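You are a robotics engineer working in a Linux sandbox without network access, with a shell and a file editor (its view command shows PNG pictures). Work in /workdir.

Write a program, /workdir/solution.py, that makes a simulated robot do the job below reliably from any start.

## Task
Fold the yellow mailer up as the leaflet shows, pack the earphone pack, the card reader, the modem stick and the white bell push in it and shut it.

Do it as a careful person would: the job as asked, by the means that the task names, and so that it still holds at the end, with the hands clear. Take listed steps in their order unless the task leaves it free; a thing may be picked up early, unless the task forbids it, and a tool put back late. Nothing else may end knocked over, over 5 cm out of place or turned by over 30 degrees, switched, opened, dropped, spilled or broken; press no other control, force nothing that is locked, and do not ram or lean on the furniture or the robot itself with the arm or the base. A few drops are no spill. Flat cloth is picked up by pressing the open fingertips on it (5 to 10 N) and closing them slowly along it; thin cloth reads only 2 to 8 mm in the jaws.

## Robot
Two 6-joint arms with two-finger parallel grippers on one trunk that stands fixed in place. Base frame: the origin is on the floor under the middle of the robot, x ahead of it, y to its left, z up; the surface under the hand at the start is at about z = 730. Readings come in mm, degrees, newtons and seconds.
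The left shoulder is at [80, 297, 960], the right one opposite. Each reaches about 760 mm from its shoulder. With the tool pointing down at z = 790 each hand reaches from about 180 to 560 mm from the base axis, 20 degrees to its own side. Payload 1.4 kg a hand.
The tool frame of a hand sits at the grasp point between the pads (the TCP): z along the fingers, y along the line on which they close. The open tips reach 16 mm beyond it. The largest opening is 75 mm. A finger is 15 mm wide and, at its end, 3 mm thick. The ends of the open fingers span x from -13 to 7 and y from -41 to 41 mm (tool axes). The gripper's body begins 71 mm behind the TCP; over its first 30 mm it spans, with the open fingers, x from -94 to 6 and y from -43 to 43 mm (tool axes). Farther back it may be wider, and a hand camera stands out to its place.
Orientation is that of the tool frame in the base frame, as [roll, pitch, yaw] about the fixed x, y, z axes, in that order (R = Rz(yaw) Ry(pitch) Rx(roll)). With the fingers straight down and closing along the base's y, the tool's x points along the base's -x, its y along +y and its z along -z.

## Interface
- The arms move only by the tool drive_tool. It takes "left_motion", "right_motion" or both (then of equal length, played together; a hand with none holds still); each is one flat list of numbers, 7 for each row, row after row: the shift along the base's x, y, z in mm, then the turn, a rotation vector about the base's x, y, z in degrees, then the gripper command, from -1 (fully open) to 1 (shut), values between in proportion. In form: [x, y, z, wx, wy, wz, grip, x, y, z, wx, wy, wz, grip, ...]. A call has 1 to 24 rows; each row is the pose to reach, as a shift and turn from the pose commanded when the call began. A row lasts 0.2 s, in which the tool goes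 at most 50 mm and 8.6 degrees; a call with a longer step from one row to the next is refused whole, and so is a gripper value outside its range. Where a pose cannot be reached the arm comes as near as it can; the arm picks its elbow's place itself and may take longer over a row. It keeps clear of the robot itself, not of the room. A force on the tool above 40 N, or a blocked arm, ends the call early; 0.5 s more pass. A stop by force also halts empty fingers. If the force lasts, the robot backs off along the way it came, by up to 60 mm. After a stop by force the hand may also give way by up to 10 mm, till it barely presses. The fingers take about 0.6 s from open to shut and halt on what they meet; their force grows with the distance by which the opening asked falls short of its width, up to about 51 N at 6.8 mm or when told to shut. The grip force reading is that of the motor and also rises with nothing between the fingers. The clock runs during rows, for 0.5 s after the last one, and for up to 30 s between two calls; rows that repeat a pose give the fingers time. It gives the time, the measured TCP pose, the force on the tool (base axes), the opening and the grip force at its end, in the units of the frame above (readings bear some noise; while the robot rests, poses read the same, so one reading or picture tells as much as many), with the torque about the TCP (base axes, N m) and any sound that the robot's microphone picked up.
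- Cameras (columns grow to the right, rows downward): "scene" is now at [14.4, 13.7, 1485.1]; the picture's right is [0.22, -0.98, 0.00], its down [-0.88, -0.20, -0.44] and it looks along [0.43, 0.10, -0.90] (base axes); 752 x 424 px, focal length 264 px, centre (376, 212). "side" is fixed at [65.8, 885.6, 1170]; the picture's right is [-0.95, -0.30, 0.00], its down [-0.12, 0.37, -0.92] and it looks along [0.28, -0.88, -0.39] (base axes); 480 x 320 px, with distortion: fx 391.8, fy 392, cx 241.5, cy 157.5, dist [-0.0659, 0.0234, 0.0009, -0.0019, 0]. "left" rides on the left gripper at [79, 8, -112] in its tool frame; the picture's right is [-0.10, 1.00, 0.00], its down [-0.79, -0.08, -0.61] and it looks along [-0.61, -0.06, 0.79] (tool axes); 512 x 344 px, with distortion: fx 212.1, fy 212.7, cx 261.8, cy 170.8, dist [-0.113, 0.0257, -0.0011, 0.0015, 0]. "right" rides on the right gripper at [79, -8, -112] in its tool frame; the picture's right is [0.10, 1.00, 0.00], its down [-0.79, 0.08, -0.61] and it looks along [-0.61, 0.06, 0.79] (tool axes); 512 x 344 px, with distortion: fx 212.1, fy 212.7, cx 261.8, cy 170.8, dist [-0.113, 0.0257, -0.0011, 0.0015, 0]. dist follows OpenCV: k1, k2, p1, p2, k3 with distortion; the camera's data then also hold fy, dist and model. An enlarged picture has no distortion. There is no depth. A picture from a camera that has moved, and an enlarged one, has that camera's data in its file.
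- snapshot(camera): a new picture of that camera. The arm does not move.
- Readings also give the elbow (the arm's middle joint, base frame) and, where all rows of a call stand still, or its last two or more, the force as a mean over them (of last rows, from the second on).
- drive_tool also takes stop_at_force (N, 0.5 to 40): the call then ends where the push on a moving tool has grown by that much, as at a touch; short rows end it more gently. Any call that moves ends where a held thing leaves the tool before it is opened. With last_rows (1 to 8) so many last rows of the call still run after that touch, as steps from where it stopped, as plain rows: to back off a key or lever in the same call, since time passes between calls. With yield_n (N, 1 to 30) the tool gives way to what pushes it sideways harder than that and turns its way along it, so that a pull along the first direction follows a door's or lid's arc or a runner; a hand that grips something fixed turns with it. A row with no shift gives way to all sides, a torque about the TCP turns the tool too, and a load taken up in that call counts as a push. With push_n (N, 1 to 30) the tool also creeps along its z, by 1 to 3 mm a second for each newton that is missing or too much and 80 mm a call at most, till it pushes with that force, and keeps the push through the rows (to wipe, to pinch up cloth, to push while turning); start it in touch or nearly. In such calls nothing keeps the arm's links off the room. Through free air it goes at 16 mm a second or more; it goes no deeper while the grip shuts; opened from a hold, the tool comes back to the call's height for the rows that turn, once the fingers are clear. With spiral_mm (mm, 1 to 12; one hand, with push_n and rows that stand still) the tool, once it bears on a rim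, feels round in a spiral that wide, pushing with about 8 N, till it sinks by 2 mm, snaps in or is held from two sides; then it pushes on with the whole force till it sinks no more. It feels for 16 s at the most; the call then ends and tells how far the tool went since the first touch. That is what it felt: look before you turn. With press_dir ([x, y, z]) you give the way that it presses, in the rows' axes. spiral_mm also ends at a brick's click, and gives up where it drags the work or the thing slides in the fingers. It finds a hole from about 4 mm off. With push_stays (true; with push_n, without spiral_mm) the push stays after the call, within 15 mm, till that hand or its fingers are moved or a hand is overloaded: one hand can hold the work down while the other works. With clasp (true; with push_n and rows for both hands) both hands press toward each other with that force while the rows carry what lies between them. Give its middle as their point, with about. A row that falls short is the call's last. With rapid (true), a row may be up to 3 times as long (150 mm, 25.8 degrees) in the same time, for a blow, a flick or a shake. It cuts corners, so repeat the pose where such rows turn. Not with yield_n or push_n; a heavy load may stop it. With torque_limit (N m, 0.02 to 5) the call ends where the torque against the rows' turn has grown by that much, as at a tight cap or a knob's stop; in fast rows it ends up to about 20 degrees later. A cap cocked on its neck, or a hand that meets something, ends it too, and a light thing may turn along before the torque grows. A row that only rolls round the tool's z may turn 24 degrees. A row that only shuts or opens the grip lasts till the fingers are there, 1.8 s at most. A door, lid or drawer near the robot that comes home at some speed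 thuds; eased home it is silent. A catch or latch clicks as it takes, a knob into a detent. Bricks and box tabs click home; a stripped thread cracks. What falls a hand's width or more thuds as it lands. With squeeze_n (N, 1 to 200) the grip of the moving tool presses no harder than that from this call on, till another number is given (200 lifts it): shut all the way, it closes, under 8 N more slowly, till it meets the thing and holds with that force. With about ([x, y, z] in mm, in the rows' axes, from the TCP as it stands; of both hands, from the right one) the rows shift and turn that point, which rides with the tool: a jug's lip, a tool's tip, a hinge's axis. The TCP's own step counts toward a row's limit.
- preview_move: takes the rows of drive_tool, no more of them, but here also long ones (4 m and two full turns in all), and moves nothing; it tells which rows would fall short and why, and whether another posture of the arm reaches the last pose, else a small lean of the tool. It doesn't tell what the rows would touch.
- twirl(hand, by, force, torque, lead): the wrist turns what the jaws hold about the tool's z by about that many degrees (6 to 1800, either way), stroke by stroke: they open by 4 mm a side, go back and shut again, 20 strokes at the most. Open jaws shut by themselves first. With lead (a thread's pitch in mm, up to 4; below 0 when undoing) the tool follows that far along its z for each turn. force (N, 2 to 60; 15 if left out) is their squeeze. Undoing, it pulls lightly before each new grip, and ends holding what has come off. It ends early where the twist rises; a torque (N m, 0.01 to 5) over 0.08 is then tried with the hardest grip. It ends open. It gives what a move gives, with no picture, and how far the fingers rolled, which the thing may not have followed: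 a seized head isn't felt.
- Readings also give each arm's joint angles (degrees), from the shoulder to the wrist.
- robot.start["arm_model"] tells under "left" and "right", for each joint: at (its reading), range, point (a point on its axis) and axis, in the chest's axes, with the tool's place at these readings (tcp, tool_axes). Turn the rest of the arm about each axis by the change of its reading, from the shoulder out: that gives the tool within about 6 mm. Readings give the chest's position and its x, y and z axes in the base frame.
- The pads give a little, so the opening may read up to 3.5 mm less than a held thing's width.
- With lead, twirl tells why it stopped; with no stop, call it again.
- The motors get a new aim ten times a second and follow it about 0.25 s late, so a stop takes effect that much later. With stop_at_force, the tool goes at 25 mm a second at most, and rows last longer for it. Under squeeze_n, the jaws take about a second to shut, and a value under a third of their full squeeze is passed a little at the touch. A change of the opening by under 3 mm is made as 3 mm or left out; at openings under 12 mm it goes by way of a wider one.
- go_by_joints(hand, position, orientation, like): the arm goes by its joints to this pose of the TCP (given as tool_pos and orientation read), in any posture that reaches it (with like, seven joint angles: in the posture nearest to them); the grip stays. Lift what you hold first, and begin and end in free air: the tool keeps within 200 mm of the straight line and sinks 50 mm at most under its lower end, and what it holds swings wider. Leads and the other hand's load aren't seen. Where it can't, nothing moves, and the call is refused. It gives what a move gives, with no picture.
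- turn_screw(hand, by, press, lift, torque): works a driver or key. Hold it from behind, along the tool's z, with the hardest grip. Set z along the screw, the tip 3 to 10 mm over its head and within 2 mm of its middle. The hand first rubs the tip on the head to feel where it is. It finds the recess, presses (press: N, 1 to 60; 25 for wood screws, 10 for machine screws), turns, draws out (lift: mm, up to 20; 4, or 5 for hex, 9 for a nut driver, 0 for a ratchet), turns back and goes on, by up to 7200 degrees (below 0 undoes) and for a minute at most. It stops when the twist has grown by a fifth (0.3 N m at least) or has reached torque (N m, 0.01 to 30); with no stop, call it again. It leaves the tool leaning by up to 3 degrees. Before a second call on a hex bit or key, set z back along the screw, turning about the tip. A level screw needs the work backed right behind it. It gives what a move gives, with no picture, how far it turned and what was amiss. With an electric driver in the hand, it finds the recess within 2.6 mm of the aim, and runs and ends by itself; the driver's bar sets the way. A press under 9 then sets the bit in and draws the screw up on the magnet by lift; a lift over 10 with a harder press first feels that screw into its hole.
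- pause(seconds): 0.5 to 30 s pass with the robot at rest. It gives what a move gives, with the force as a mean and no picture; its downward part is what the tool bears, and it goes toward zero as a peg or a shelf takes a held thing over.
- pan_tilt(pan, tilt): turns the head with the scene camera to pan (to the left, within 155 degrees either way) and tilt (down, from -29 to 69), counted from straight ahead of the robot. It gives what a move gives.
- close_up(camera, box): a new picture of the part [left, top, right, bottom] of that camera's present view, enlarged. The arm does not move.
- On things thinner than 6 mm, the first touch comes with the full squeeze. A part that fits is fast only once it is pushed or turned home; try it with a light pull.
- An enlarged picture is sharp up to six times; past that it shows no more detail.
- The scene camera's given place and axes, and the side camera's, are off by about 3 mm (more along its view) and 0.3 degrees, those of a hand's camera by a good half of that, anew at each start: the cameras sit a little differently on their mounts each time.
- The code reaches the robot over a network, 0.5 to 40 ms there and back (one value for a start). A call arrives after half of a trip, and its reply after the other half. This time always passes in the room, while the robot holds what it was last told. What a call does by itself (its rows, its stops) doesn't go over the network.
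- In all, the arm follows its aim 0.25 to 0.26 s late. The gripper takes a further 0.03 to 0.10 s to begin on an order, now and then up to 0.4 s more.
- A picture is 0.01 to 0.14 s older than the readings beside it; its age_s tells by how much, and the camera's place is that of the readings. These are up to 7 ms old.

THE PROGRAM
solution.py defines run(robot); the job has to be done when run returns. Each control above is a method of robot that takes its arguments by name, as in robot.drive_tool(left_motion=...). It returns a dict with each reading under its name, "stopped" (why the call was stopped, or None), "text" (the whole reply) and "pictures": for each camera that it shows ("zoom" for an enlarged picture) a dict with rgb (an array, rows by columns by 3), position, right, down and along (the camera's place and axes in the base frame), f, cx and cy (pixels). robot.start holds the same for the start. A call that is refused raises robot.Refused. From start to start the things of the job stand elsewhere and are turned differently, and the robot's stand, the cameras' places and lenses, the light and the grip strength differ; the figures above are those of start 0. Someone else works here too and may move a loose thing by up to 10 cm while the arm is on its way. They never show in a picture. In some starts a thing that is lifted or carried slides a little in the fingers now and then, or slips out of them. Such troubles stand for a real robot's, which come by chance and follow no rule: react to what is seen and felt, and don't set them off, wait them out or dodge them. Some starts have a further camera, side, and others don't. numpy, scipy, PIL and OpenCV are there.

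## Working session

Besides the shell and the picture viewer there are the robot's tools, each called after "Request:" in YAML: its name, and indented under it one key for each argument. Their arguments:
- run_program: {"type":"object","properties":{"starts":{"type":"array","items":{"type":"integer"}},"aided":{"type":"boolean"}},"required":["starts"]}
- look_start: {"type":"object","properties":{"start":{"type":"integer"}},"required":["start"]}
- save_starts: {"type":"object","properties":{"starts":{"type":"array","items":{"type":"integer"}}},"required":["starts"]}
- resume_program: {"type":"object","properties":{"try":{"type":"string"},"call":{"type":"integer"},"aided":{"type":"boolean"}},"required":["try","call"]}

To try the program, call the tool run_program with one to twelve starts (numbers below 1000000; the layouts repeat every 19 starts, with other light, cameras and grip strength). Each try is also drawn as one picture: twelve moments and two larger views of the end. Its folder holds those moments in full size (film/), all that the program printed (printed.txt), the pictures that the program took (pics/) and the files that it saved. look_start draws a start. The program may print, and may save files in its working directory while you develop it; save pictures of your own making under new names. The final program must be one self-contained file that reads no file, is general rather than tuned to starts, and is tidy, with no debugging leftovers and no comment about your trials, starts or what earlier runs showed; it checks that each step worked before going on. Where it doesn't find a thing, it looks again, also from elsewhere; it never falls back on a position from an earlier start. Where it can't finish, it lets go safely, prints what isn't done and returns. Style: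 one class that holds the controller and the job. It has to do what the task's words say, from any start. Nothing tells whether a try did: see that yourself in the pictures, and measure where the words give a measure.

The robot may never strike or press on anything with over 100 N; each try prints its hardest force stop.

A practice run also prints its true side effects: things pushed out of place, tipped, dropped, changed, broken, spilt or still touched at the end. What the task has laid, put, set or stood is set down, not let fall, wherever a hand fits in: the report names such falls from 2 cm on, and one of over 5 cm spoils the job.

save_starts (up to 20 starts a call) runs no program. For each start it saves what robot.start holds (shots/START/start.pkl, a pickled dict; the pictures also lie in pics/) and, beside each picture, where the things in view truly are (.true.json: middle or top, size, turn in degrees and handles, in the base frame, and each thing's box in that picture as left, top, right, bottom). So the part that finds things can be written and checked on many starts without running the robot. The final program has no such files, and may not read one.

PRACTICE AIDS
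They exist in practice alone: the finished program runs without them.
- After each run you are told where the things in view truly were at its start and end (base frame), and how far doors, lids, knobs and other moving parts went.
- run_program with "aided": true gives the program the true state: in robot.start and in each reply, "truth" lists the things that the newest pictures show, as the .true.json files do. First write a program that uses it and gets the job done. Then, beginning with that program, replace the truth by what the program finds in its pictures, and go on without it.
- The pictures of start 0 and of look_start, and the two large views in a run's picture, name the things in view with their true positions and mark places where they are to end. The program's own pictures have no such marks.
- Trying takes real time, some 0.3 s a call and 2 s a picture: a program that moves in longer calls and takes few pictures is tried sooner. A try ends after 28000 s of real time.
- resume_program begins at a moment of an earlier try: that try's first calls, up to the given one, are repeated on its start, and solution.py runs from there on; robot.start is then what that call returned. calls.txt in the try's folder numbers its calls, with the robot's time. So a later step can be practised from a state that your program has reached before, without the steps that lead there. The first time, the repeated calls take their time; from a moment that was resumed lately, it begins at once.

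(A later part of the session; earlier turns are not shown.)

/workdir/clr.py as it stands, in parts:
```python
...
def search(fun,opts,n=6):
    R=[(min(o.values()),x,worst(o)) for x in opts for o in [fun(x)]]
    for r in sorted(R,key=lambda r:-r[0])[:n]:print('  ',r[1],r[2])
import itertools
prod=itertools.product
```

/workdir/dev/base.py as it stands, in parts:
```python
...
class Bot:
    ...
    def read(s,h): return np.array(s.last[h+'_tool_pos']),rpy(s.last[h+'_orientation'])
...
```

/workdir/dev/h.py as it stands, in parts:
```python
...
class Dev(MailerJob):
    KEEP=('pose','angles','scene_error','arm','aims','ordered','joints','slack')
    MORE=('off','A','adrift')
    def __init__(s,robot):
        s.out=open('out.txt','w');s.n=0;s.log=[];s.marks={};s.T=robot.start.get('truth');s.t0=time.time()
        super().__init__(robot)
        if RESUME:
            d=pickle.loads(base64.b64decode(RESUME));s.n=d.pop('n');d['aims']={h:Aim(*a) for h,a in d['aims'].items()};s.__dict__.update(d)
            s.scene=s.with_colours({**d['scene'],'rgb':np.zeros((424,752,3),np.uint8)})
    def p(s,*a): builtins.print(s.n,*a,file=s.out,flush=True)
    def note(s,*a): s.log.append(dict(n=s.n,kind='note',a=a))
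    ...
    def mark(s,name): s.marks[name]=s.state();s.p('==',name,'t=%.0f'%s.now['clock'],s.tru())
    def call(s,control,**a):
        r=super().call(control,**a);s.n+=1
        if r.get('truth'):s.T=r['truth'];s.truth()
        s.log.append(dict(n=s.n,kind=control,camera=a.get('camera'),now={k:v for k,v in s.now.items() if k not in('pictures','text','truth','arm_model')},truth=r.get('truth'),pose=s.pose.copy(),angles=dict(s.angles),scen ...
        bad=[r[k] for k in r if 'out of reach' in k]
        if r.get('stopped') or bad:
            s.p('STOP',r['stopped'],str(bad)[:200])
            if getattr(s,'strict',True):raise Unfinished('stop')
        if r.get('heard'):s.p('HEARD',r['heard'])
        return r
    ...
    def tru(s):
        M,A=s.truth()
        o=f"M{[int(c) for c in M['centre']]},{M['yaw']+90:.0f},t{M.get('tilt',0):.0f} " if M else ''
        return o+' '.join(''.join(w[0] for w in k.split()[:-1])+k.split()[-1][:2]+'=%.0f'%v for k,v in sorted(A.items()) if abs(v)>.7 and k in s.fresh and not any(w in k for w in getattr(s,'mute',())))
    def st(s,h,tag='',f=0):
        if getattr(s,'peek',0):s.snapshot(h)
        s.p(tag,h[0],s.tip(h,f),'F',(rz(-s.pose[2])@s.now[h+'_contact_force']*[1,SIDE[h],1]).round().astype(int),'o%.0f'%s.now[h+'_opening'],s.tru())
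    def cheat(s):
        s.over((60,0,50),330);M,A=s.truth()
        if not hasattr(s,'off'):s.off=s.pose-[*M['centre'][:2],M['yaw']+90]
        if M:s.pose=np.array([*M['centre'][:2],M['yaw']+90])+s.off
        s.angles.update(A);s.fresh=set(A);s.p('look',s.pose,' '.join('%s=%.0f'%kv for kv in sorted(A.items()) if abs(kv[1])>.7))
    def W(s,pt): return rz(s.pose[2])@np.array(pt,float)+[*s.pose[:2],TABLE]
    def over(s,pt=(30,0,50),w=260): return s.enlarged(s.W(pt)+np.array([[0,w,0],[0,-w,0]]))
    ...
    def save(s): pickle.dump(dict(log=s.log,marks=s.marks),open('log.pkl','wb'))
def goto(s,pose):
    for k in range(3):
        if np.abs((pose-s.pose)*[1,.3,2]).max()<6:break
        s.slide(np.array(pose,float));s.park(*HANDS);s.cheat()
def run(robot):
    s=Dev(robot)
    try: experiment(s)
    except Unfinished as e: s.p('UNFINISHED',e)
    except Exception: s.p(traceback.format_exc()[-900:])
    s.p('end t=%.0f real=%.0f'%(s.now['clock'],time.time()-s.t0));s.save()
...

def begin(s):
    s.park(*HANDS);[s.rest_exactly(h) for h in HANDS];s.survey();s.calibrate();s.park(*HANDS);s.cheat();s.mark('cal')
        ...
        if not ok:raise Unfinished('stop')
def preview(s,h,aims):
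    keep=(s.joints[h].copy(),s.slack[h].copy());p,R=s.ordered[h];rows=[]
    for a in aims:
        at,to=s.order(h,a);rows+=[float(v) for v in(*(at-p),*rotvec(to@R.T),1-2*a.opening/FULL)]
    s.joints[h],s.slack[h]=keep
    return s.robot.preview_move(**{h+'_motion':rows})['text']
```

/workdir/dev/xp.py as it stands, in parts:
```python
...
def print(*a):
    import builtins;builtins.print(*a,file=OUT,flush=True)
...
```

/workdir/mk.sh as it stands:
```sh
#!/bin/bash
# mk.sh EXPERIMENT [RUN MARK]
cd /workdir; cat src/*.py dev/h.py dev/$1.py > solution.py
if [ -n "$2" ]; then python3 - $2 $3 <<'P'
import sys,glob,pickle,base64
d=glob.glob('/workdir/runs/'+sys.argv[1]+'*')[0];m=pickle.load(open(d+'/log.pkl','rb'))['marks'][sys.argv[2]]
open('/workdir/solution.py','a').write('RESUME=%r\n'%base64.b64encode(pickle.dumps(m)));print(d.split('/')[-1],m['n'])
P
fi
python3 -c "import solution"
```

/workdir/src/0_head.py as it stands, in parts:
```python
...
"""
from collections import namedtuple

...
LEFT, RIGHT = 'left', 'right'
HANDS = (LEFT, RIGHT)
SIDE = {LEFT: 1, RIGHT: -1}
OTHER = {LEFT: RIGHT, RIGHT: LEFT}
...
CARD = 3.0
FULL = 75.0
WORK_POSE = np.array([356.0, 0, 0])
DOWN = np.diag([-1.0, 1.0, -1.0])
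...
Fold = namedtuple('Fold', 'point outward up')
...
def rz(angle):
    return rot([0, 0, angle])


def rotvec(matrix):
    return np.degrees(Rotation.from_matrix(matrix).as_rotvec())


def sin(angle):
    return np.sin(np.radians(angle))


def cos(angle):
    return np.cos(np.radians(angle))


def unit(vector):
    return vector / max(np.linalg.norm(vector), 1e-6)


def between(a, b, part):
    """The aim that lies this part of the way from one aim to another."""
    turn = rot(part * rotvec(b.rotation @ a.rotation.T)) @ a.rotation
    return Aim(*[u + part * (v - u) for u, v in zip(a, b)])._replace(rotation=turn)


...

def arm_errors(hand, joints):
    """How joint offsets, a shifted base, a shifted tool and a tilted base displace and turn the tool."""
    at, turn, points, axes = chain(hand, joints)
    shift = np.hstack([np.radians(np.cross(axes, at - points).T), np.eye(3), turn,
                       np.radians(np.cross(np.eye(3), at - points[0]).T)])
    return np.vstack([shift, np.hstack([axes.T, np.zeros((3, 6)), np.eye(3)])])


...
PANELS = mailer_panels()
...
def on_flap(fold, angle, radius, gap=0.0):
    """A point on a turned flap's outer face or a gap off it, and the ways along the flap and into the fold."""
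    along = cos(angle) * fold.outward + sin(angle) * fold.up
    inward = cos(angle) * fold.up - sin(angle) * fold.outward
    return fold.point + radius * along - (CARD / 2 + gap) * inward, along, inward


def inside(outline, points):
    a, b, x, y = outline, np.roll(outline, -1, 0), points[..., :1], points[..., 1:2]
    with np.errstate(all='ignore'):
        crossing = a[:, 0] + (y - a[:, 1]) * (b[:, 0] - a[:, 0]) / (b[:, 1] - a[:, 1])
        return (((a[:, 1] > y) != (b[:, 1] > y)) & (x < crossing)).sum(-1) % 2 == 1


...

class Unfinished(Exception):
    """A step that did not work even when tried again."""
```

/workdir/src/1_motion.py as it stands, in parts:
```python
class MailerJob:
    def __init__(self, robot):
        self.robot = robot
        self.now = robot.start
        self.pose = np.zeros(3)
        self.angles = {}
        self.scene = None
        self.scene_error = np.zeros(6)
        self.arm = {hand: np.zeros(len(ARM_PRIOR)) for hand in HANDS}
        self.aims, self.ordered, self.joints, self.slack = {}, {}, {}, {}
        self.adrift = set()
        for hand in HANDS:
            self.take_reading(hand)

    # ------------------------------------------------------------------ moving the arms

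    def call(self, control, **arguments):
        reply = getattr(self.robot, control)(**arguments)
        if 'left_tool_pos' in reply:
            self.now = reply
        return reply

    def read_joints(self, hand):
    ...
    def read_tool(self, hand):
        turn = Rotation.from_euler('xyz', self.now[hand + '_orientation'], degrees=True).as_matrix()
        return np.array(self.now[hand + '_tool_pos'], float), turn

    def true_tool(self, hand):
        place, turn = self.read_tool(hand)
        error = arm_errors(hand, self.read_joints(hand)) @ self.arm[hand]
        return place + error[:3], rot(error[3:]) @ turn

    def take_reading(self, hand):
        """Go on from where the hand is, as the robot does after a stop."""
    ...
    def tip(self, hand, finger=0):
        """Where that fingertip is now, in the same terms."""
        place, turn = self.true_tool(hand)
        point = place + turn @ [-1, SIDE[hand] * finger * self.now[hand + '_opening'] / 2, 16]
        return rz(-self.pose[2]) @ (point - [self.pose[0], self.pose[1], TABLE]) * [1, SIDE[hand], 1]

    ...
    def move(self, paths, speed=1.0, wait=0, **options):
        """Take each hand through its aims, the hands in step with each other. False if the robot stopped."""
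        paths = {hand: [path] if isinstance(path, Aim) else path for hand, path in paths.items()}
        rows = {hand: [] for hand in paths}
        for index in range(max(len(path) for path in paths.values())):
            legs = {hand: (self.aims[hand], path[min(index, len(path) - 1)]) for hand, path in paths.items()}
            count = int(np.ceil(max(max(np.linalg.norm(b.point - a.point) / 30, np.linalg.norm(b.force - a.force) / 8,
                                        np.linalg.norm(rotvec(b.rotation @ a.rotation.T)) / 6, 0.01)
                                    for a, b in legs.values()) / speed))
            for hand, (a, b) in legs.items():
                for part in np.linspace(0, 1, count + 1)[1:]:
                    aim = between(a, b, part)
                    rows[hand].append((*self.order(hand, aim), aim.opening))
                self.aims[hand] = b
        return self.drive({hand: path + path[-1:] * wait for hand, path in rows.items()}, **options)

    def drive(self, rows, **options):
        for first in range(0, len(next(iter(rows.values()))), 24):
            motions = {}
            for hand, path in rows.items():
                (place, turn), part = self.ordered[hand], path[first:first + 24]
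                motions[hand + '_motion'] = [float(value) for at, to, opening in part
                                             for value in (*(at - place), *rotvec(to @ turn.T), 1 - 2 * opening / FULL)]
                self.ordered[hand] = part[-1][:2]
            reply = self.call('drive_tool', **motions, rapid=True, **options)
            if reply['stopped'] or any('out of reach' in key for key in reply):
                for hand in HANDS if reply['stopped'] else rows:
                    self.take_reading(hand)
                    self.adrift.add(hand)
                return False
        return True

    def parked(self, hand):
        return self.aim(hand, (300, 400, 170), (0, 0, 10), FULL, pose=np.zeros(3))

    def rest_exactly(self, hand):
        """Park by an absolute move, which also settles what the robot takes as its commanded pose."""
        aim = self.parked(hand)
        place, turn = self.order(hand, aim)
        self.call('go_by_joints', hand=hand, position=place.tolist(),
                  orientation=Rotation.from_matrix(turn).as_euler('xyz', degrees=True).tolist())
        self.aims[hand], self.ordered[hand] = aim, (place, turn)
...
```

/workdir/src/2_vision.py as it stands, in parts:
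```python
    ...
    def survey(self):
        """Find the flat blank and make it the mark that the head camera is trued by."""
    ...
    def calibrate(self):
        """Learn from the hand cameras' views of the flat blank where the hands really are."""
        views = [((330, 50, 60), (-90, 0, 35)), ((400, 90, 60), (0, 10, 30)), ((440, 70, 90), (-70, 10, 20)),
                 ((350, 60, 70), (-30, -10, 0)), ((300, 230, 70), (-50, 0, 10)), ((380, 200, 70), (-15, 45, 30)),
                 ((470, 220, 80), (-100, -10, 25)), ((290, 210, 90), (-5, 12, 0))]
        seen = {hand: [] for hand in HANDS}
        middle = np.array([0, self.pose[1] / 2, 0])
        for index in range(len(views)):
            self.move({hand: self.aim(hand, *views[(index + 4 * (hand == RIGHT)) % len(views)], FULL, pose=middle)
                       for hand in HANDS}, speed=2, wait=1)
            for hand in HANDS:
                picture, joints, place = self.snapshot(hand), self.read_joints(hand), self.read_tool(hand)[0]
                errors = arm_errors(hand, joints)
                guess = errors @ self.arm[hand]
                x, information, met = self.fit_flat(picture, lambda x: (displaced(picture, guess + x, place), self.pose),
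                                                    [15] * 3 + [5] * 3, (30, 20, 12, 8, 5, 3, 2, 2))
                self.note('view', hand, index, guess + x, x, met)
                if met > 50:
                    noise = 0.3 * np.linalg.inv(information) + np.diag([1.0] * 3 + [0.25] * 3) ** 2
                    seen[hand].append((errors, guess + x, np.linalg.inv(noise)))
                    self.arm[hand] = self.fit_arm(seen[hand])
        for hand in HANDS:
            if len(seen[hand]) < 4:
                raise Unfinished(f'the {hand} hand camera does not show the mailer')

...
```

```bash
cd /workdir && mkdir -p old && cp -r src old/src1 && python3 - <<'E'
t=open('src/0_head.py').read()
t=t.replace('''def arm_errors(hand, joints):
    """How joint offsets, a shifted base, a shifted tool and a tilted base displace and turn the tool."""''','''def arm_errors(hand, joints, camera=False):
    """How joint offsets, a shifted base, a shifted camera and a tilted base displace and turn the tool or its camera."""''').replace("np.eye(3), turn,\n","np.eye(3), camera * turn,\n")
t=t.replace("WORK_POSE = np.array([356.0, 0, 0])","WORK_POSE = np.array([372.0, 0, 0])\nSHUTTING_POSE = np.array([408.0, 0, 0])")
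t=t.replace("from collections import namedtuple","import itertools\nimport re\nfrom collections import namedtuple")
t=t.replace('''class Unfinished(Exception):
    """A step that did not work even when tried again."""
''','''class Unfinished(Exception):
    """A step that did not work."""
''')
open('src/0_head.py','w').write(t)
t=open('src/2_vision.py').read()
t=t.replace("errors = arm_errors(hand, joints)","errors = arm_errors(hand, joints, camera=True)")
open('src/2_vision.py','w').write(t)
t=open('src/1_motion.py').read()
old=t[t.index('    def drive('):t.index('    def parked(')]
new='''    def drive(self, rows, **options):
        """Play rows of commanded poses. Card that springs out of the jaws is no reason to leave off."""
        resumed = 0
        while any(rows.values()):
            motions, played = {}, 24
            for hand, path in rows.items():
                place, turn = self.ordered[hand]
                motions[hand + '_motion'] = [float(value) for at, to, opening in path[:played]
                                             for value in (*(at - place), *rotvec(to @ turn.T), 1 - 2 * opening / FULL)]
                self.ordered[hand] = path[:played][-1][:2]
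            reply = self.call('drive_tool', **motions, rapid='push_n' not in options, **options)
            stop = reply['stopped'] or any('out of reach' in key for key in reply) and 'a pose was out of reach'
            if stop:
                self.adrift.update(HANDS)
                if 'left the tool' not in stop or self.carrying or resumed > 3:
                    for hand in HANDS:
                        self.take_reading(hand)
                    raise Unfinished(stop)
                count, row = max(map(len, rows.values())), re.search(r'row (\\d+)', stop)
                rows = {hand: rows.get(hand, [(*self.ordered[hand], self.aims[hand].opening)] * count) for hand in HANDS}
                self.ordered = {hand: self.read_tool(hand) for hand in HANDS}
                played, resumed = min(int(row[1]), count) - 1 if row else 0, resumed + 1
            rows = {hand: path[played:] for hand, path in rows.items()}

'''
t=t.replace(old,new).replace("        return self.drive({hand","        self.drive({hand").replace(" False if the robot stopped.","").replace("aim), aim.opening))","aim), np.clip(aim.opening, 0, FULL)))")
t=t.replace("        self.adrift = set()\n","        self.adrift = set()\n        self.carrying = False\n        self.clicks = 0\n        self.room = 0.0\n        self.latched = set()\n")
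t=t.replace("            self.now = reply\n","            self.now = reply\n        self.clicks += str(reply.get('heard')).count('click')\n")
open('src/1_motion.py','w').write(t)
E
rm src/3_job.py
cat > src/3_hands.py <<'E'
    # ------------------------------------------------------------------ ways of handling card

    @staticmethod
    def raised(aim, height):
        return aim._replace(point=aim.point + height * Z, force=np.zeros(3))

    @staticmethod
    def backed_off(aim, distance):
        return aim._replace(point=aim.point - distance * aim.rotation[:, 2], force=np.zeros(3))

    @staticmethod
    def above(aim, distance):
        """Backed off along the fingers, but no nearer to the robot's own body."""
        way = np.maximum(-distance * aim.rotation[:, 2], [0, -np.inf, 0])
        return aim._replace(point=aim.point + way, force=np.zeros(3))

    def standing_on(self, aim):
        """The aim raised so that the lowest corner of the fingertips, not their middle, comes to its height."""
        return self.raised(aim, 6.5 * abs(aim.rotation[2, 0]) + (aim.opening / 2 + 3) * abs(aim.rotation[2, 1]))

    def settle(self, *hands, within=3, most=5):
        """Lean harder toward the aims until the fingertips have got there, as seen from above."""
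        given = {hand: self.aims[hand].force for hand in hands}
        for _ in range(4):
            misses = {hand: self.miss(hand) * [1, 1, 0] for hand in hands}
            if max(np.linalg.norm(miss) for miss in misses.values()) < within:
                break
            self.move({hand: self.aims[hand]._replace(
                force=np.clip(self.aims[hand].force + 0.25 * miss, given[hand] - most, given[hand] + most))
                for hand, miss in misses.items()}, speed=0.3)

    def press(self, aims, push):
        """Come down gently and press toward the table."""
        self.move({hand: [self.above(aim, 110), self.above(aim, 30), self.raised(aim, 10)]
                   for hand, aim in aims.items()}, speed=2)
        self.move({hand: self.raised(aim, -2) for hand, aim in aims.items()}, speed=0.2)
        self.move({hand: aim._replace(force=-push * Z) for hand, aim in aims.items()}, speed=0.6)

    def hold(self, hand, x, y, angles, opening=0):
        self.press({hand: self.standing_on(self.aim(hand, (x, y, CARD), angles, opening))}, 19)
        self.st(hand, 'hold')

    def braced(self, hand, path, holding):
        """Paths for both hands: one works, and the other pushes back from where it holds the mailer."""
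        return {hand: path, OTHER[hand]: [holding._replace(force=holding.force - 0.75 * aim.force * [1, 1, 0]) for aim in path]}

    def let_go(self, *hands):
        aims = {hand: self.aims[hand] for hand in hands}
        self.move({hand: [aim._replace(force=aim.force * part) for part in (0.5, 0.2)]
                   + [self.raised(aim, 6), self.above(aim, 30), self.above(aim, 110)] for hand, aim in aims.items()})

    def shut_on_card(self, hand, aim):
        self.move({hand: aim._replace(opening=0)}, wait=4)
        if self.now[hand + '_opening'] < 1:
            raise Unfinished('the fingers closed beside the card')

    def pinch(self, hand, aim):
        """Come along a wall from its free edge and take it by its faces."""
        aim = aim._replace(opening=36)
        self.move({hand: [self.above(aim, 130), self.backed_off(aim, 55)]}, speed=2)
        self.move({hand: aim})
        self.shut_on_card(hand, aim)

    def unpinch(self, hand):
        aim = self.raised(self.aims[hand], 0)
        self.move({hand: aim}, speed=0.5)
        self.move({hand: aim._replace(opening=30)}, wait=2)
        self.move({hand: [self.backed_off(self.aims[hand], 50), self.above(self.aims[hand], 100)]})

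    def crease(self, hand, fold, keys, push, opening=0, finger=0):
        """Fold a flap right over with a fingertip, keep it there until the crease has set, and let it come back.

        keys: rows of the fold's angle, the fingertip's distance from the crease and the hand's three angles.
        """
        keys = np.array(keys, float)

        def aim(angle, lead=(0, 0)):
            radius, *angles = (np.interp(angle, keys[:, 0], column) for column in keys.T[1:])
            point, along, inward = on_flap(fold, angle, radius)
            return self.aim(hand, point, angles, opening, finger, lead[0] * along + lead[1] * inward)

        first, last = keys[[0, -1], 0]
        self.move({hand: [self.above(aim(first), 110), self.above(aim(first), 40)]}, speed=2)
        self.move({hand: aim(first)})
        lead, wanted = np.array([0, push], float), first + 25
        for _ in range(16):
            self.move({hand: aim(wanted, lead)}, speed=0.7)
            out, up = np.array([fold.outward, fold.up]) @ (self.tip(hand, finger) - fold.point)
            radius = np.hypot(out, up)
            angle = (np.degrees(np.arctan2(up, out) + CARD / 2 / radius) + 90) % 360 - 90
            if angle > last - 3:
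                break
            miss = np.array([np.interp(wanted, keys[:, 0], keys[:, 1]) - radius, radius * np.radians(wanted - angle)])
            lead, wanted = np.clip(lead + 0.12 * miss, [-3, 0], [3, 2 * push + 2]), min(angle + 20, last + 2)
        self.st(hand, 'creased %.0f r%.0f %s' % (angle, radius, lead), finger)
        self.call('pause', seconds=6)
        self.move({hand: [aim(angle) for angle in np.linspace(last, last / 2 - 8, 6)]}, speed=0.8)
        self.move({hand: self.backed_off(self.aims[hand], 100)}, speed=1.5)

    def park(self, *hands):
        self.move({hand: self.parked(hand) for hand in hands}, speed=2)
        for hand in self.adrift.intersection(hands):
            self.rest_exactly(hand)

    def clear_hands(self):
        """Let go of the mailer wherever the hands are, and take them away."""
        for hand in sorted(HANDS, key=lambda hand: -self.true_tool(hand)[0][2]):
            aim = self.aims[hand]
            aim = aim._replace(opening=max(aim.opening, 24))
            for path in ([self.raised(aim, 2)] * 3 + [self.above(aim, 45)], self.raised(self.above(aim, 70), 60)):
                with contextlib.suppress(Unfinished):
                    self.move({hand: path}, squeeze_n=200)
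        self.park(*HANDS)

    def until(self, done, step, what, tries=3):
        """Do a step, and do it again if the camera does not show that it has worked."""
        for _ in range(tries):
            if done():
                return
            try:
                step()
                self.park(*HANDS)
            except Unfinished as trouble:
                print(f'{what}: {trouble}')
                self.clear_hands()
            self.look()
        if not done():
            raise Unfinished(f'{what} did not work')

E
sed -i 's/^import itertools/import contextlib\nimport itertools/' src/0_head.py
cat > src/4_walls.py <<'E'
    # ------------------------------------------------------------------ the front and back walls and their ears

    def slide(self, pose):
        """Carry the flat blank over the table, with a fingertip in the notch at each side of its waist."""
        start = self.pose

        def spot(hand, part):
            x, y, yaw = start + part * (pose - start)
            return (rz(yaw) @ [132, 119 * SIDE[hand], 0] + [x, y, 1]) * [1, SIDE[hand], 1]

        def aim(hand, part, drag=0):
            way = unit(spot(hand, part + 0.1) - spot(hand, part))
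            lean = 12 * unit(spot(hand, 1) - spot(hand, 0))[0]
            return self.aim(hand, spot(hand, part), (-90, lean, 5), force=drag * way - 4 * Z, pose=np.zeros(3))

        self.press({hand: aim(hand, 0) for hand in HANDS}, 4)
        self.st(LEFT, 'landed'); self.st(RIGHT, 'landed')
        self.adrift.update(HANDS)
        self.move({hand: [aim(hand, part, 5) for part in np.linspace(0, 1, 5)] for hand in HANDS}, speed=0.16, push_n=2)
        self.pose = pose
        self.st(LEFT, 'slid'); self.st(RIGHT, 'slid')
        self.settle(*HANDS, within=5)
        self.st(LEFT, 'settled'); self.st(RIGHT, 'settled')
        self.let_go(*HANDS)

    def lay_out(self):
        """Bring the blank to where a hand gets at its front edge. Where the table is short, it has to lie aslant."""
        def nearest(yaw):
            return 232 + 134 * cos(yaw) - 7 * sin(abs(yaw))

        def depth(yaw):
            return 297 * cos(yaw) + 72 * sin(abs(yaw))

        def placed():
            x, y, yaw = self.pose
            return nearest(yaw) - 10 < x < min(420, self.room + 12 - depth(yaw)) and abs(y) < 85

        x, y, yaw = self.pose
        self.room = max(self.room, x + depth(yaw))
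        yaw = np.copysign(next((a for a in np.arange(abs(yaw), 50) if nearest(a) + depth(a) <= self.room), 50), yaw)
        goal = np.array([np.clip(x, nearest(yaw), 395), np.clip(y, -60, 60), yaw])
        self.until(placed, lambda: self.slide(goal), 'laying out the blank', 4)

    def pry_front(self, hand, push):
        """Lift the front edge by the grip of a pad on it, so far that the back crease keeps it off the table."""
        def aim(angle, out=0, push=0, lift=0):
            point, along, inward = on_flap(base_fold(80), angle, 185.8 + out)
            return self.aim(hand, point, (-90, -4 - 0.7 * angle, 0), 65, -1, lift * inward - push * along)

        def caught():
            return np.linalg.norm(self.tip(hand, -1) - base_fold(80).point) > 170

        holding = self.aims[OTHER[hand]]
        self.move({hand: [self.raised(aim(0, -10), 100), self.raised(aim(0, 8), 12)]}, speed=2)
        self.move({hand: [aim(0, 8), aim(0, 8, 0, -3)]}, speed=0.3)
        self.st(hand, 'table', -1)
        self.move(self.braced(hand, [aim(0, 0, 6, -4)], holding), speed=0.3)
        for down in (8, 12, 16, 20):
            self.move(self.braced(hand, [aim(0, 0, 6, -down)], holding), speed=0.3)
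            self.st(hand, 'down %d' % down, -1)
            if self.tip(hand, -1)[2] < 0.3:
                break
        self.move(self.braced(hand, [aim(0, 0, push, -down)], holding), speed=0.35, wait=1)
        self.st(hand, 'pushed %d' % push, -1)
        for path, speed in (([aim(0, 0, push, -2), aim(1, 0, push), aim(5, 0, push, 1), aim(12, 0, push, 1.5)], 0.17),
                            ([aim(angle, 0, push, 1.5) for angle in (20, 27, 34)], 0.2)):
            self.move(self.braced(hand, path, holding), speed=speed)
            self.st(hand, 'lift', -1)
            if not caught():
                self.move(self.braced(hand, [self.raised(self.aims[hand], 30)], holding))
                raise Unfinished('the edge slipped off the finger')
        self.move(self.braced(hand, [aim(26, 0, 0.8 * push), aim(18, 0, 0.5 * push), aim(13, 0, 1), aim(11, 14)], holding),
                  speed=0.5)
        self.st(hand, 'off', -1)

    def on_front(self, hand, base, wall, push=0, y=45, pose=None):
        """A pinch on the front wall, with the base swung up about the back crease and the wall at this angle to the table."""
        hinge = on_flap(base_fold(y), base, 123, -CARD / 2)[0]
        point = on_flap(Fold(hinge, -X, Z), wall, 35, -CARD / 2)[0]
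        return self.aim(hand, point, (-90, wall - 90, 20), force=-push * Z, pose=pose)

    def lift_front(self, hand, push):
        """Get a finger under the front edge, take the front wall by its faces and stand it up."""
        def hook(angle, tilt, depth, opening, push=0, out=0):
            point, along, inward = on_flap(base_fold(76), angle, 185.8 + out)
            aim = self.aim(hand, point, (-90, -tilt, 20), opening, -1, push * (cos(tilt) * X + sin(tilt) * Z))
            return self.backed_off(aim, -depth)._replace(force=aim.force)

        self.hold(OTHER[hand], 108, 25, (-90, 12, 35))
        if self.angles['back'] < 7:
            self.pry_front(hand, push)
        else:
            self.move({hand: [self.raised(hook(12, 20, 16, 45), 90), self.raised(hook(12, 20, 16, 45, out=14), 40)]}, speed=2)
        self.move({hand: [hook(12, 20, 16, 45, out=14), hook(5.5, 20, 16, 45, out=14), hook(5.5, 20, 16, 45),
                          hook(6.5, 20, 16, 45, 2.5)]}, speed=0.6)
        self.st(hand, 'hook', -1)
        self.move({hand: [hook(13, 32, 20, 36, 3), hook(20, 44, 25, 28, 3), hook(27, 54, 29, 20, 2.5)]}, speed=0.6)
        self.st(hand, 'shelf', -1)
        self.shut_on_card(hand, self.on_front(hand, 26, 34, -2, 66))
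        self.st(hand, 'pinched')
        self.angles.update(front=50, back=10)
        self.move({hand: [self.on_front(hand, base, wall, push, 66)
                          for base, wall, push in ((23, 52, 0), (16, 70, 2), (8, 84, 3), (0, 92, 4))]}, speed=0.7)
        self.st(hand, 'stood')
        self.let_go(OTHER[hand])
        self.park(OTHER[hand])

    def carry(self, hand, pose, y):
        """Take the mailer to another pose by the pinch on its front wall."""
        start, self.pose = self.pose, np.array(pose, float)
        self.move({hand: [self.on_front(hand, 0, 90, 1, y, start + part * (self.pose - start))
                          for part in np.linspace(0, 1, 5)]}, speed=0.7)
        self.settle(hand)
        self.st(hand, 'carried')

    def start_walls(self, hand, push):
        """Break in the front crease, and the back crease by swinging the base up against the held back wall."""
        if self.angles['front'] < 35:
            self.lift_front(hand, push)
        else:
            self.pinch(hand, self.on_front(hand, 0, max(self.angles['front'], 62), 0, 66))
        self.carry(hand, (np.clip(self.room - 290, 300, WORK_POSE[0]), 0, 0), 66)
        self.hold(OTHER[hand], 108, 25, (-90, 12, 35))
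        self.move({hand: [self.on_front(hand, base, 90, 0, 66) for base in (15, 30, 45, 60, 73, 85)]}, wait=8)
        self.st(hand, 'swung')
        self.angles.update(front=58, back=35)
        self.let_go(OTHER[hand])
        self.park(OTHER[hand])
        self.move({hand: [self.on_front(hand, base, 90, 2, 66) for base in (70, 55, 40, 25, 12, 0)]})
        self.carry(hand, WORK_POSE, 66)
        self.move({hand: [self.on_front(hand, 0, wall, 3, 66) for wall in (100, 110, 110, 110, 90, 62)]})
        self.unpinch(hand)

    def crease_front(self):
        self.hold(RIGHT, 20, 60, (-90, 0, 35))
        first = min(self.angles['front'] - 25, 45)
        self.angles['front'] = 80
        self.crease(LEFT, wall_fold(-1, 50), [(first, 56, -90, -12, 20), (60, 50, -90, -12, 20), (142, 48, -90, -5, 20)], 5, 35, -1)
        self.let_go(RIGHT)

    def crease_back(self):
        """Push the back wall over by the root of a wing, where the finger is clear of the lid."""
        self.hold(RIGHT, 0, 195, (-90, 0, 35), FULL)
        first = min(self.angles['back'] - 11, 36)
        self.angles['back'] = 78
        self.crease(LEFT, wall_fold(1, 104),
                    [(first, 184, -90, 2, 45), (40, 160, -90, 4, 45), (90, 150, -90, 4, 40), (148, 150, -90, 5, 40)], 1.5, 40, 1)
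        self.let_go(RIGHT)

    def fold_ears(self, hand):
        self.hold(OTHER[hand], 0, 195, (-90, 0, 35), FULL)
        for wall, end, height, keys in (
                ('front', -1, 27, [(-25, 48, -90, 0, 50), (20, 52, -90, 0, 50), (60, 52, -90, 0, 45),
                                   (100, 46, -90, 0, 30), (156, 42, -90, 5, 15)]),
                ('back', 1, 40, [(-25, 45, -90, -10, 60), (40, 45, -90, -15, 55), (158, 42, -90, -20, 10)])):
            name = f'{hand} {wall} ear'
            if self.angles[name] < 80:
                self.angles[name] = 90
                self.crease(hand, ear_fold(end, self.angles[wall], height), keys, 1.5)
        self.let_go(OTHER[hand])

    def raise_walls(self):
        def start():
            if self.angles['front'] < 35:
                self.lay_out()
            self.mark('slid')
            self.start_walls(LEFT if self.pose[2] < 0 else RIGHT, next(pushes))

        pushes = itertools.cycle((12, 14, 11))
        self.until(lambda: self.angles['front'] > 35 and self.angles['back'] > 22, start, 'starting the walls', 7)
        self.mark('started')
        self.until(lambda: self.angles['front'] > 70, self.crease_front, 'creasing the front wall')
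        self.until(lambda: self.angles['back'] > 65, self.crease_back, 'creasing the back wall')

    def turn_in_ears(self):
        for hand in HANDS:
            self.until(lambda: min(self.angles[f'{hand} {wall} ear'] for wall in ('front', 'back')) >= 80,
                       lambda: self.fold_ears(hand), f'folding the {hand} ears')

E
cat > src/5_sides.py <<'E'
    # ------------------------------------------------------------------ the double side walls

    def under_side(self, hand, angle, radius, opening=0, tilt=58):
        """The upper finger behind the whole side flap, which stands at this angle."""
        part = np.clip((angle - 20) / 60, 0, 1)
        point = on_flap(SIDE_FOLD, angle, radius, 3)[0] + (8 + 7 * part) * X
        return self.aim(hand, point, (0, tilt, 28 + 7 * part), opening, -1)

    def rolling(self, hand, turn):
        """One finger on the outer wall and one on the inner wall, which is rolled over by this angle."""
        top = min(turn, 90)
        upper = on_flap(Fold(np.array([15, 98.2 - 6.8 * sin(top), 64.8 + 6.8 * cos(top)]), Z, -Y), turn,
                        np.interp(turn, [45, 180], [42, 52]))[0]
        _, out, up = np.array([15, 100, min(48, upper[2])]) - upper
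        force = (0, -3.5 * max(cos(turn), 0), -3 * sin(turn) - 2 * (turn > 100))
        return self.aim(hand, upper, (0, np.degrees(np.arctan2(-up, out)), 35), np.hypot(out, up), -1, force)

    def on_side(self, hand, opening=0, push=0, height=20, tilt=0):
        """The jaws astride the double wall."""
        return self.aim(hand, (20, 95, height), (0, tilt, 40), opening, force=-push * Z)

    def start_side(self, hand, lifting):
        """While the other hand lifts the mailer, slip a finger under the side flap; then stand it up and roll it half over."""
        holder = OTHER[hand]
        self.move({holder: [lifting(0), lifting(0.5), lifting(1)]}, speed=0.6)
        self.st(holder, 'lifted')
        beside = self.under_side(hand, 8, 155)
        self.move({hand: [self.raised(beside, 100), beside]}, speed=1.5)
        self.move({hand: self.under_side(hand, 11, 117)})
        self.move({hand: [self.under_side(hand, 15, 116), self.under_side(hand, 20, 114)],
                   holder: [lifting(0.5), lifting(0.12)]}, speed=0.6)
        self.move({holder: [lifting(0), lifting(0)._replace(force=-10 * Z)]}, speed=0.2)
        self.st(holder, 'down')
        self.pose = self.pose - self.miss(holder) * [1, 1, 0]
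        holding = lifting(0)._replace(force=-12 * Z)
        self.angles.update({f'{hand} outer': 50, f'{hand} top': 40, f'{hand} inner': 50})
        self.move(self.braced(hand, [self.under_side(hand, *key) for key in
                                     ((40, 112, 10), (60, 110, 35, 60), (80, 111, 60, 64), (92, 112, 70, 64))], holding), speed=0.8)
        self.st(hand, 'up', -1)
        self.move(self.braced(hand, [self.rolling(hand, turn) for turn in (30, 45, 60, 75, 90)], holding), speed=0.5)
        self.st(hand, 'b90', -1)
        return holding

    def first_side(self, hand):
        """Roll one side over its ears and keep it clamped, so that it holds the front and back walls upright."""
        helper = OTHER[hand]
        self.pinch(helper, self.on_front(helper, 0, self.angles['front']))
        self.start_side(hand, lambda part: self.raised(self.on_front(helper, 20 * part, 89 + 10 * part), 10 * part))
        self.unpinch(helper)
        behind, upright = (self.aim(helper, on_flap(wall_fold(1, 104), angle, 150)[0], (-90, 4, 40), 40, 1)
                           for angle in (self.angles['back'] - 6, 93))
        over = behind._replace(point=self.aims[helper].point + [0, 110 * SIDE[helper], 90])
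        self.move({helper: [over, self.backed_off(behind, 110)]}, speed=2)
        self.move({helper: [behind, self.raised(between(behind, upright, 0.5), 8), upright]}, speed=0.8)
        self.st(helper, 'back', 1)
        self.move({hand: [self.rolling(hand, turn) for turn in range(105, 171, 13)]}, speed=0.4)
        self.st(hand, 'b170', 1)
        self.move({hand: self.on_side(hand, push=5)}, wait=6, squeeze_n=14)
        away = between(behind, upright, 0.6)
        self.move({helper: [away, self.backed_off(away, 110), over]}, speed=1.5)
        self.st(hand, 'clamped')
        self.pinch(helper, self.on_front(helper, 0, 83))
        self.move({helper: self.on_front(helper, 0, 92, 8)}, speed=0.4, wait=3)
        self.move({hand: self.on_side(hand)}, wait=6, squeeze_n=200)
        self.st(hand, 'squeezed')
        self.unpinch(helper)
        self.pose = self.pose - self.miss(hand) * [0.5, 1, 0]

    def second_side(self, hand):
        """Roll the other side over while the first one serves as the handle."""
        holder, clicks = OTHER[hand], self.clicks
        x, _, height = self.tip(holder)
        holding = self.start_side(hand, lambda part: self.aim(holder, (x, 95, height + 22 * part), (0, 4 * part, 40)))
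        self.move(self.braced(hand, [self.rolling(hand, turn) for turn in (105, 120, 135, 150, 160, 170)], holding), speed=0.5)
        self.st(hand, 'b170', -1)
        self.move({hand: self.rolling(hand, 180)}, speed=0.5)
        self.move({hand: self.aim(hand, (15, 95, 13), (0, 0, 35), force=-4 * Z)}, wait=5)
        self.st(hand, 'squeezed')
        self.seat(hand, clicks)

    def seat(self, hand, clicks):
        """Press the wall's top flat with the palm and squeeze the inner wall home, until its tabs have clicked."""
        def aim(opening, push, height=11):
            return self.aim(hand, (25, 95.5, height), (0, 0, 42), opening, force=-push * Z)

        for push in (4, 10, 14, 18):
            if self.clicks > clicks:
                break
            self.move({hand: [aim(0, 0, 22), aim(18, 0, 18)]}, wait=3)
            self.move({hand: aim(18, push)}, speed=0.3, wait=3)
            self.move({hand: aim(0, push)}, wait=6)
            self.st(hand, 'seat %d' % push)
        self.move({hand: self.on_side(hand, push=4, height=22)})
        if self.clicks > clicks:
            self.latched.add(hand)
            self.angles.update({name: 90 for name in ('front', 'back', f'{hand} outer', f'{hand} top', f'{hand} inner')})

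    def roll_sides(self):
        clicks = self.clicks
        self.first_side(LEFT)
        clicked = self.clicks - clicks
        self.mark('first')
        self.second_side(RIGHT)
        self.mark('second')
        self.seat(LEFT, self.clicks - clicked)
        self.move({hand: self.aim(hand, (20, 95, 25), (0, 0, 30)) for hand in HANDS})
        self.move({hand: self.aims[hand]._replace(opening=30) for hand in HANDS}, wait=3)
        self.move({hand: self.aim(hand, (0, 95, 110), (0, 0, 30), 30) for hand in HANDS})

    def raise_sides(self):
        self.until(lambda: len(self.latched) == 2, self.roll_sides, 'rolling the side walls', 1)

E
cat > src/7_shut.py <<'E'
    # ------------------------------------------------------------------ the lid

    def move_box(self, pose):
        self.pinch(RIGHT, self.on_front(RIGHT, 0, 90, 0, 22))
        self.carry(RIGHT, pose, 22)
        self.unpinch(RIGHT)

    def fold_wing(self, hand):
        holding = self.aim(OTHER[hand], (-61.5, 22, 37), (-90, 0, 35))
        self.pinch(OTHER[hand], holding)
        self.move({OTHER[hand]: holding._replace(force=-12 * Z)}, speed=0.5)
        self.angles[f'{hand} wing'] = 96
        self.crease(hand, wing_fold(self.angles['lid'], 55),
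                    [(-25, 42, -90, 0, 60), (60, 42, -90, 0, 60), (120, 42, -60, 0, 60), (170, 42, -35, 0, 65)], 4)
        self.unpinch(OTHER[hand])

    def fold_flap(self):
        """Bend the tuck flap over in a pinch as far as the wrist goes, and on from there with the upper finger."""
        def pinched(angle, push):
            return self.aim(LEFT, on_flap(fold, angle, 35, -CARD / 2)[0], (-90, -lid - angle, 35), force=-push * Z)

        def pushed(angle, opening, push):
            return self.aim(LEFT, on_flap(fold, angle, 36)[0], (-90, np.interp(angle, [100, 130], [-82, -65]), 35), opening, 1, -push * Z)

        lid, flap = self.angles['lid'], self.angles['flap']
        fold = flap_fold(lid, 22)
        self.pinch(LEFT, pinched(flap, 0))
        self.angles['flap'] = 68
        self.move({LEFT: [pinched(angle, 4 + angle / 20) for angle in np.linspace(flap, 82 - lid, 4)]}, speed=0.6)
        self.st(LEFT, 'bent')
        for key in ((90, 0, 9), (100, 13, 9), (112, 20, 9), (124, 28, 9.5), (128, 28, 11)):
            self.move({LEFT: pushed(*key)}, speed=0.5, wait=2)
        self.st(LEFT, 'over', 1)
        self.call('pause', seconds=4)
        self.move({LEFT: [pushed(angle, 34, push) for angle, push in ((115, 6), (95, 3), (75, 0), (55, 0))]}, speed=0.6)
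        self.move({LEFT: [self.backed_off(self.aims[LEFT], 45), self.aim(LEFT, (-20, 120, 240), (-90, 0, 40), FULL)]})

    def astride(self, lid, flap, down, force=(0, 0, 0), play=0):
        """The jaws over the flap's crease: one fingertip on the flap, the other this far down the lid."""
        far, near = on_flap(lid_fold(45), lid, 119 - down)[0], on_flap(flap_fold(lid, 45), flap, 42)[0]
        ahead, _, up = far - near
        middle = (near + far) / 2 + 5.6 * np.cross(unit(far - near), Y)
        return self.aim(LEFT, middle, (-90, np.degrees(np.arctan2(-up, ahead)), 60), np.hypot(ahead, up) + play, force=force)

    def on_lid(self, lid, tilt, lean, opening, push):
        aim = self.standing_on(self.aim(LEFT, on_flap(lid_fold(45), lid, 87)[0], (-90, tilt, lean)))
        return aim._replace(opening=opening, shift=opening / 2, force=-push * Z)

    def tuck(self):
        """Squeeze the flap under, bring the lid down until the flap is behind the front wall, and press the lid home."""
        lid, flap = self.angles['lid'], self.angles['flap']
        aim = self.astride(lid, flap, 25, play=20)
        self.move({LEFT: self.raised(self.backed_off(aim, 70), 40)}, speed=2)
        self.move({LEFT: [self.backed_off(aim, 30), aim]})
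        self.angles.update(lid=90, flap=90)
        for key in ((lid, flap + 5, 25, (0, 0, -3)), (lid + 3, 95, 28, (-0.5, 0, -5)), (lid + 6, 115, 32, (-1.4, 0, -5)),
                    (25, 115, 32, (0, 0, -5)), (42, 115, 32, (1, 0, -4.5)), (56, 116, 32, (1, 0, -4)), (67, 116, 32, (1, 0, -4))):
            if key[0] >= lid:
                self.move({LEFT: self.astride(*key)}, speed=0.5, wait=2)
        self.st(LEFT, 'tucked')
        for key in ((74, -18, 52, 54, 3.5), (82, 0, 45, 58, 5), (90, 10, 40, 58, 8), (90, 10, 40, 58, 14)):
            self.move({LEFT: self.on_lid(*key)}, speed=0.4, wait=2)
        self.st(LEFT, 'shut', 1)
        self.let_go(LEFT)

    def shut(self):
        self.until(lambda: np.all(np.abs(self.pose - SHUTTING_POSE) < (14, 30, 6)), lambda: self.move_box(SHUTTING_POSE),
                   'placing the box')
        for hand in HANDS:
            self.until(lambda: self.angles[f'{hand} wing'] > 87, lambda: self.fold_wing(hand), f'folding the {hand} wing')
        self.mark('wings')
        self.until(lambda: self.angles['flap'] > 58, self.fold_flap, 'folding the tuck flap')
        self.mark('flap')
        self.until(lambda: self.angles['lid'] > 87, self.tuck, 'tucking in the lid')

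E
cat > src/8_run.py <<'E'
    # ------------------------------------------------------------------ the job

    def prepare(self):
        self.adrift.update(HANDS)
        self.park(*HANDS)
        self.survey()
        self.calibrate()
        self.park(*HANDS)

    def steps(self):
        return [('finding the mailer', self.prepare), ('the front and back walls', self.raise_walls),
                ('the ears', self.turn_in_ears), ('the side walls', self.raise_sides), ('shutting the lid', self.shut)]

E
python3 - <<'E'
t=open('/workdir/src/0_head.py').read()
t=t.replace('def inside(','''SIDE_FOLD = Fold(np.array([0, 98.2, CARD / 2]), Y, Z)


def wall_fold(end, y):
    """The front (-1) or back (1) wall's fold."""
    return Fold(np.array([61.5 * end, y, CARD / 2]), end * X, Z)


def base_fold(y):
    """The back crease, with the base as the part that turns."""
    return wall_fold(1, y)._replace(outward=-X)


def lid_fold(y):
    return Fold(np.array([61.5, y, 64.5]), Z, -X)


def flap_fold(lid, y):
    return Fold(*on_flap(lid_fold(y), lid, 119, -CARD / 2))


def ear_fold(end, wall, height):
    point, _, inward = on_flap(wall_fold(end, 95.3), wall, height, -CARD / 2)
    return Fold(point, Y, inward)


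def wing_fold(lid, height):
    point, _, inward = on_flap(lid_fold(87.7), lid, height, -CARD / 2)
    return Fold(point, Y, inward)


def inside(''')
open('/workdir/src/0_head.py','w').write(t)
t=open('/workdir/src/1_motion.py').read()
t=t.replace("self.angles = {}","self.angles = {name: 0.0 for name, panel in PANELS.items() if panel.parent}").replace("self.room = 0.0","self.room = 595.0")
open('/workdir/src/1_motion.py','w').write(t)
t=open('/workdir/dev/h.py').read()
t=t.replace("MORE=('off','A','adrift')","MORE=('off','A','adrift','clicks','room','latched')")
t=t.replace("            if getattr(s,'strict',True):raise Unfinished('stop')\n","").replace("s.p('STOP',r['stopped'],str(bad)[:200])","s.p('STOP',str(r['stopped'])[:85],str(bad)[:130])")
t=t.replace("s.p('look',s.pose,' '.join('%s=%.0f'%kv for kv in sorted(A.items()) if abs(kv[1])>.7))","s.p('look',s.pose,s.tru())")
t=t.replace("    def W(s,pt)","    def look(s): s.cheat()\n    def W(s,pt)")
t=t[:t.index('def goto(')]+t[t.index('def run(robot)'):t.index('def begin(')]+'''def job(s,first=0,last=9):
    for i,(name,step) in list(enumerate(s.steps()))[first:last+1]:
        step();s.mark('s%d'%i)
'''+t[t.index('def preview('):]
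t=t.replace("    s=Dev(robot)\n","    s=Dev(robot);globals()['print']=s.p\n")
open('/workdir/dev/h.py','w').write(t)
E
cat > dev/s1.py <<'E'
def experiment(s):
    job(s,0,0);s.cheat();job(s,1)
E
./mk.sh s1
```

```text
(no output)
```

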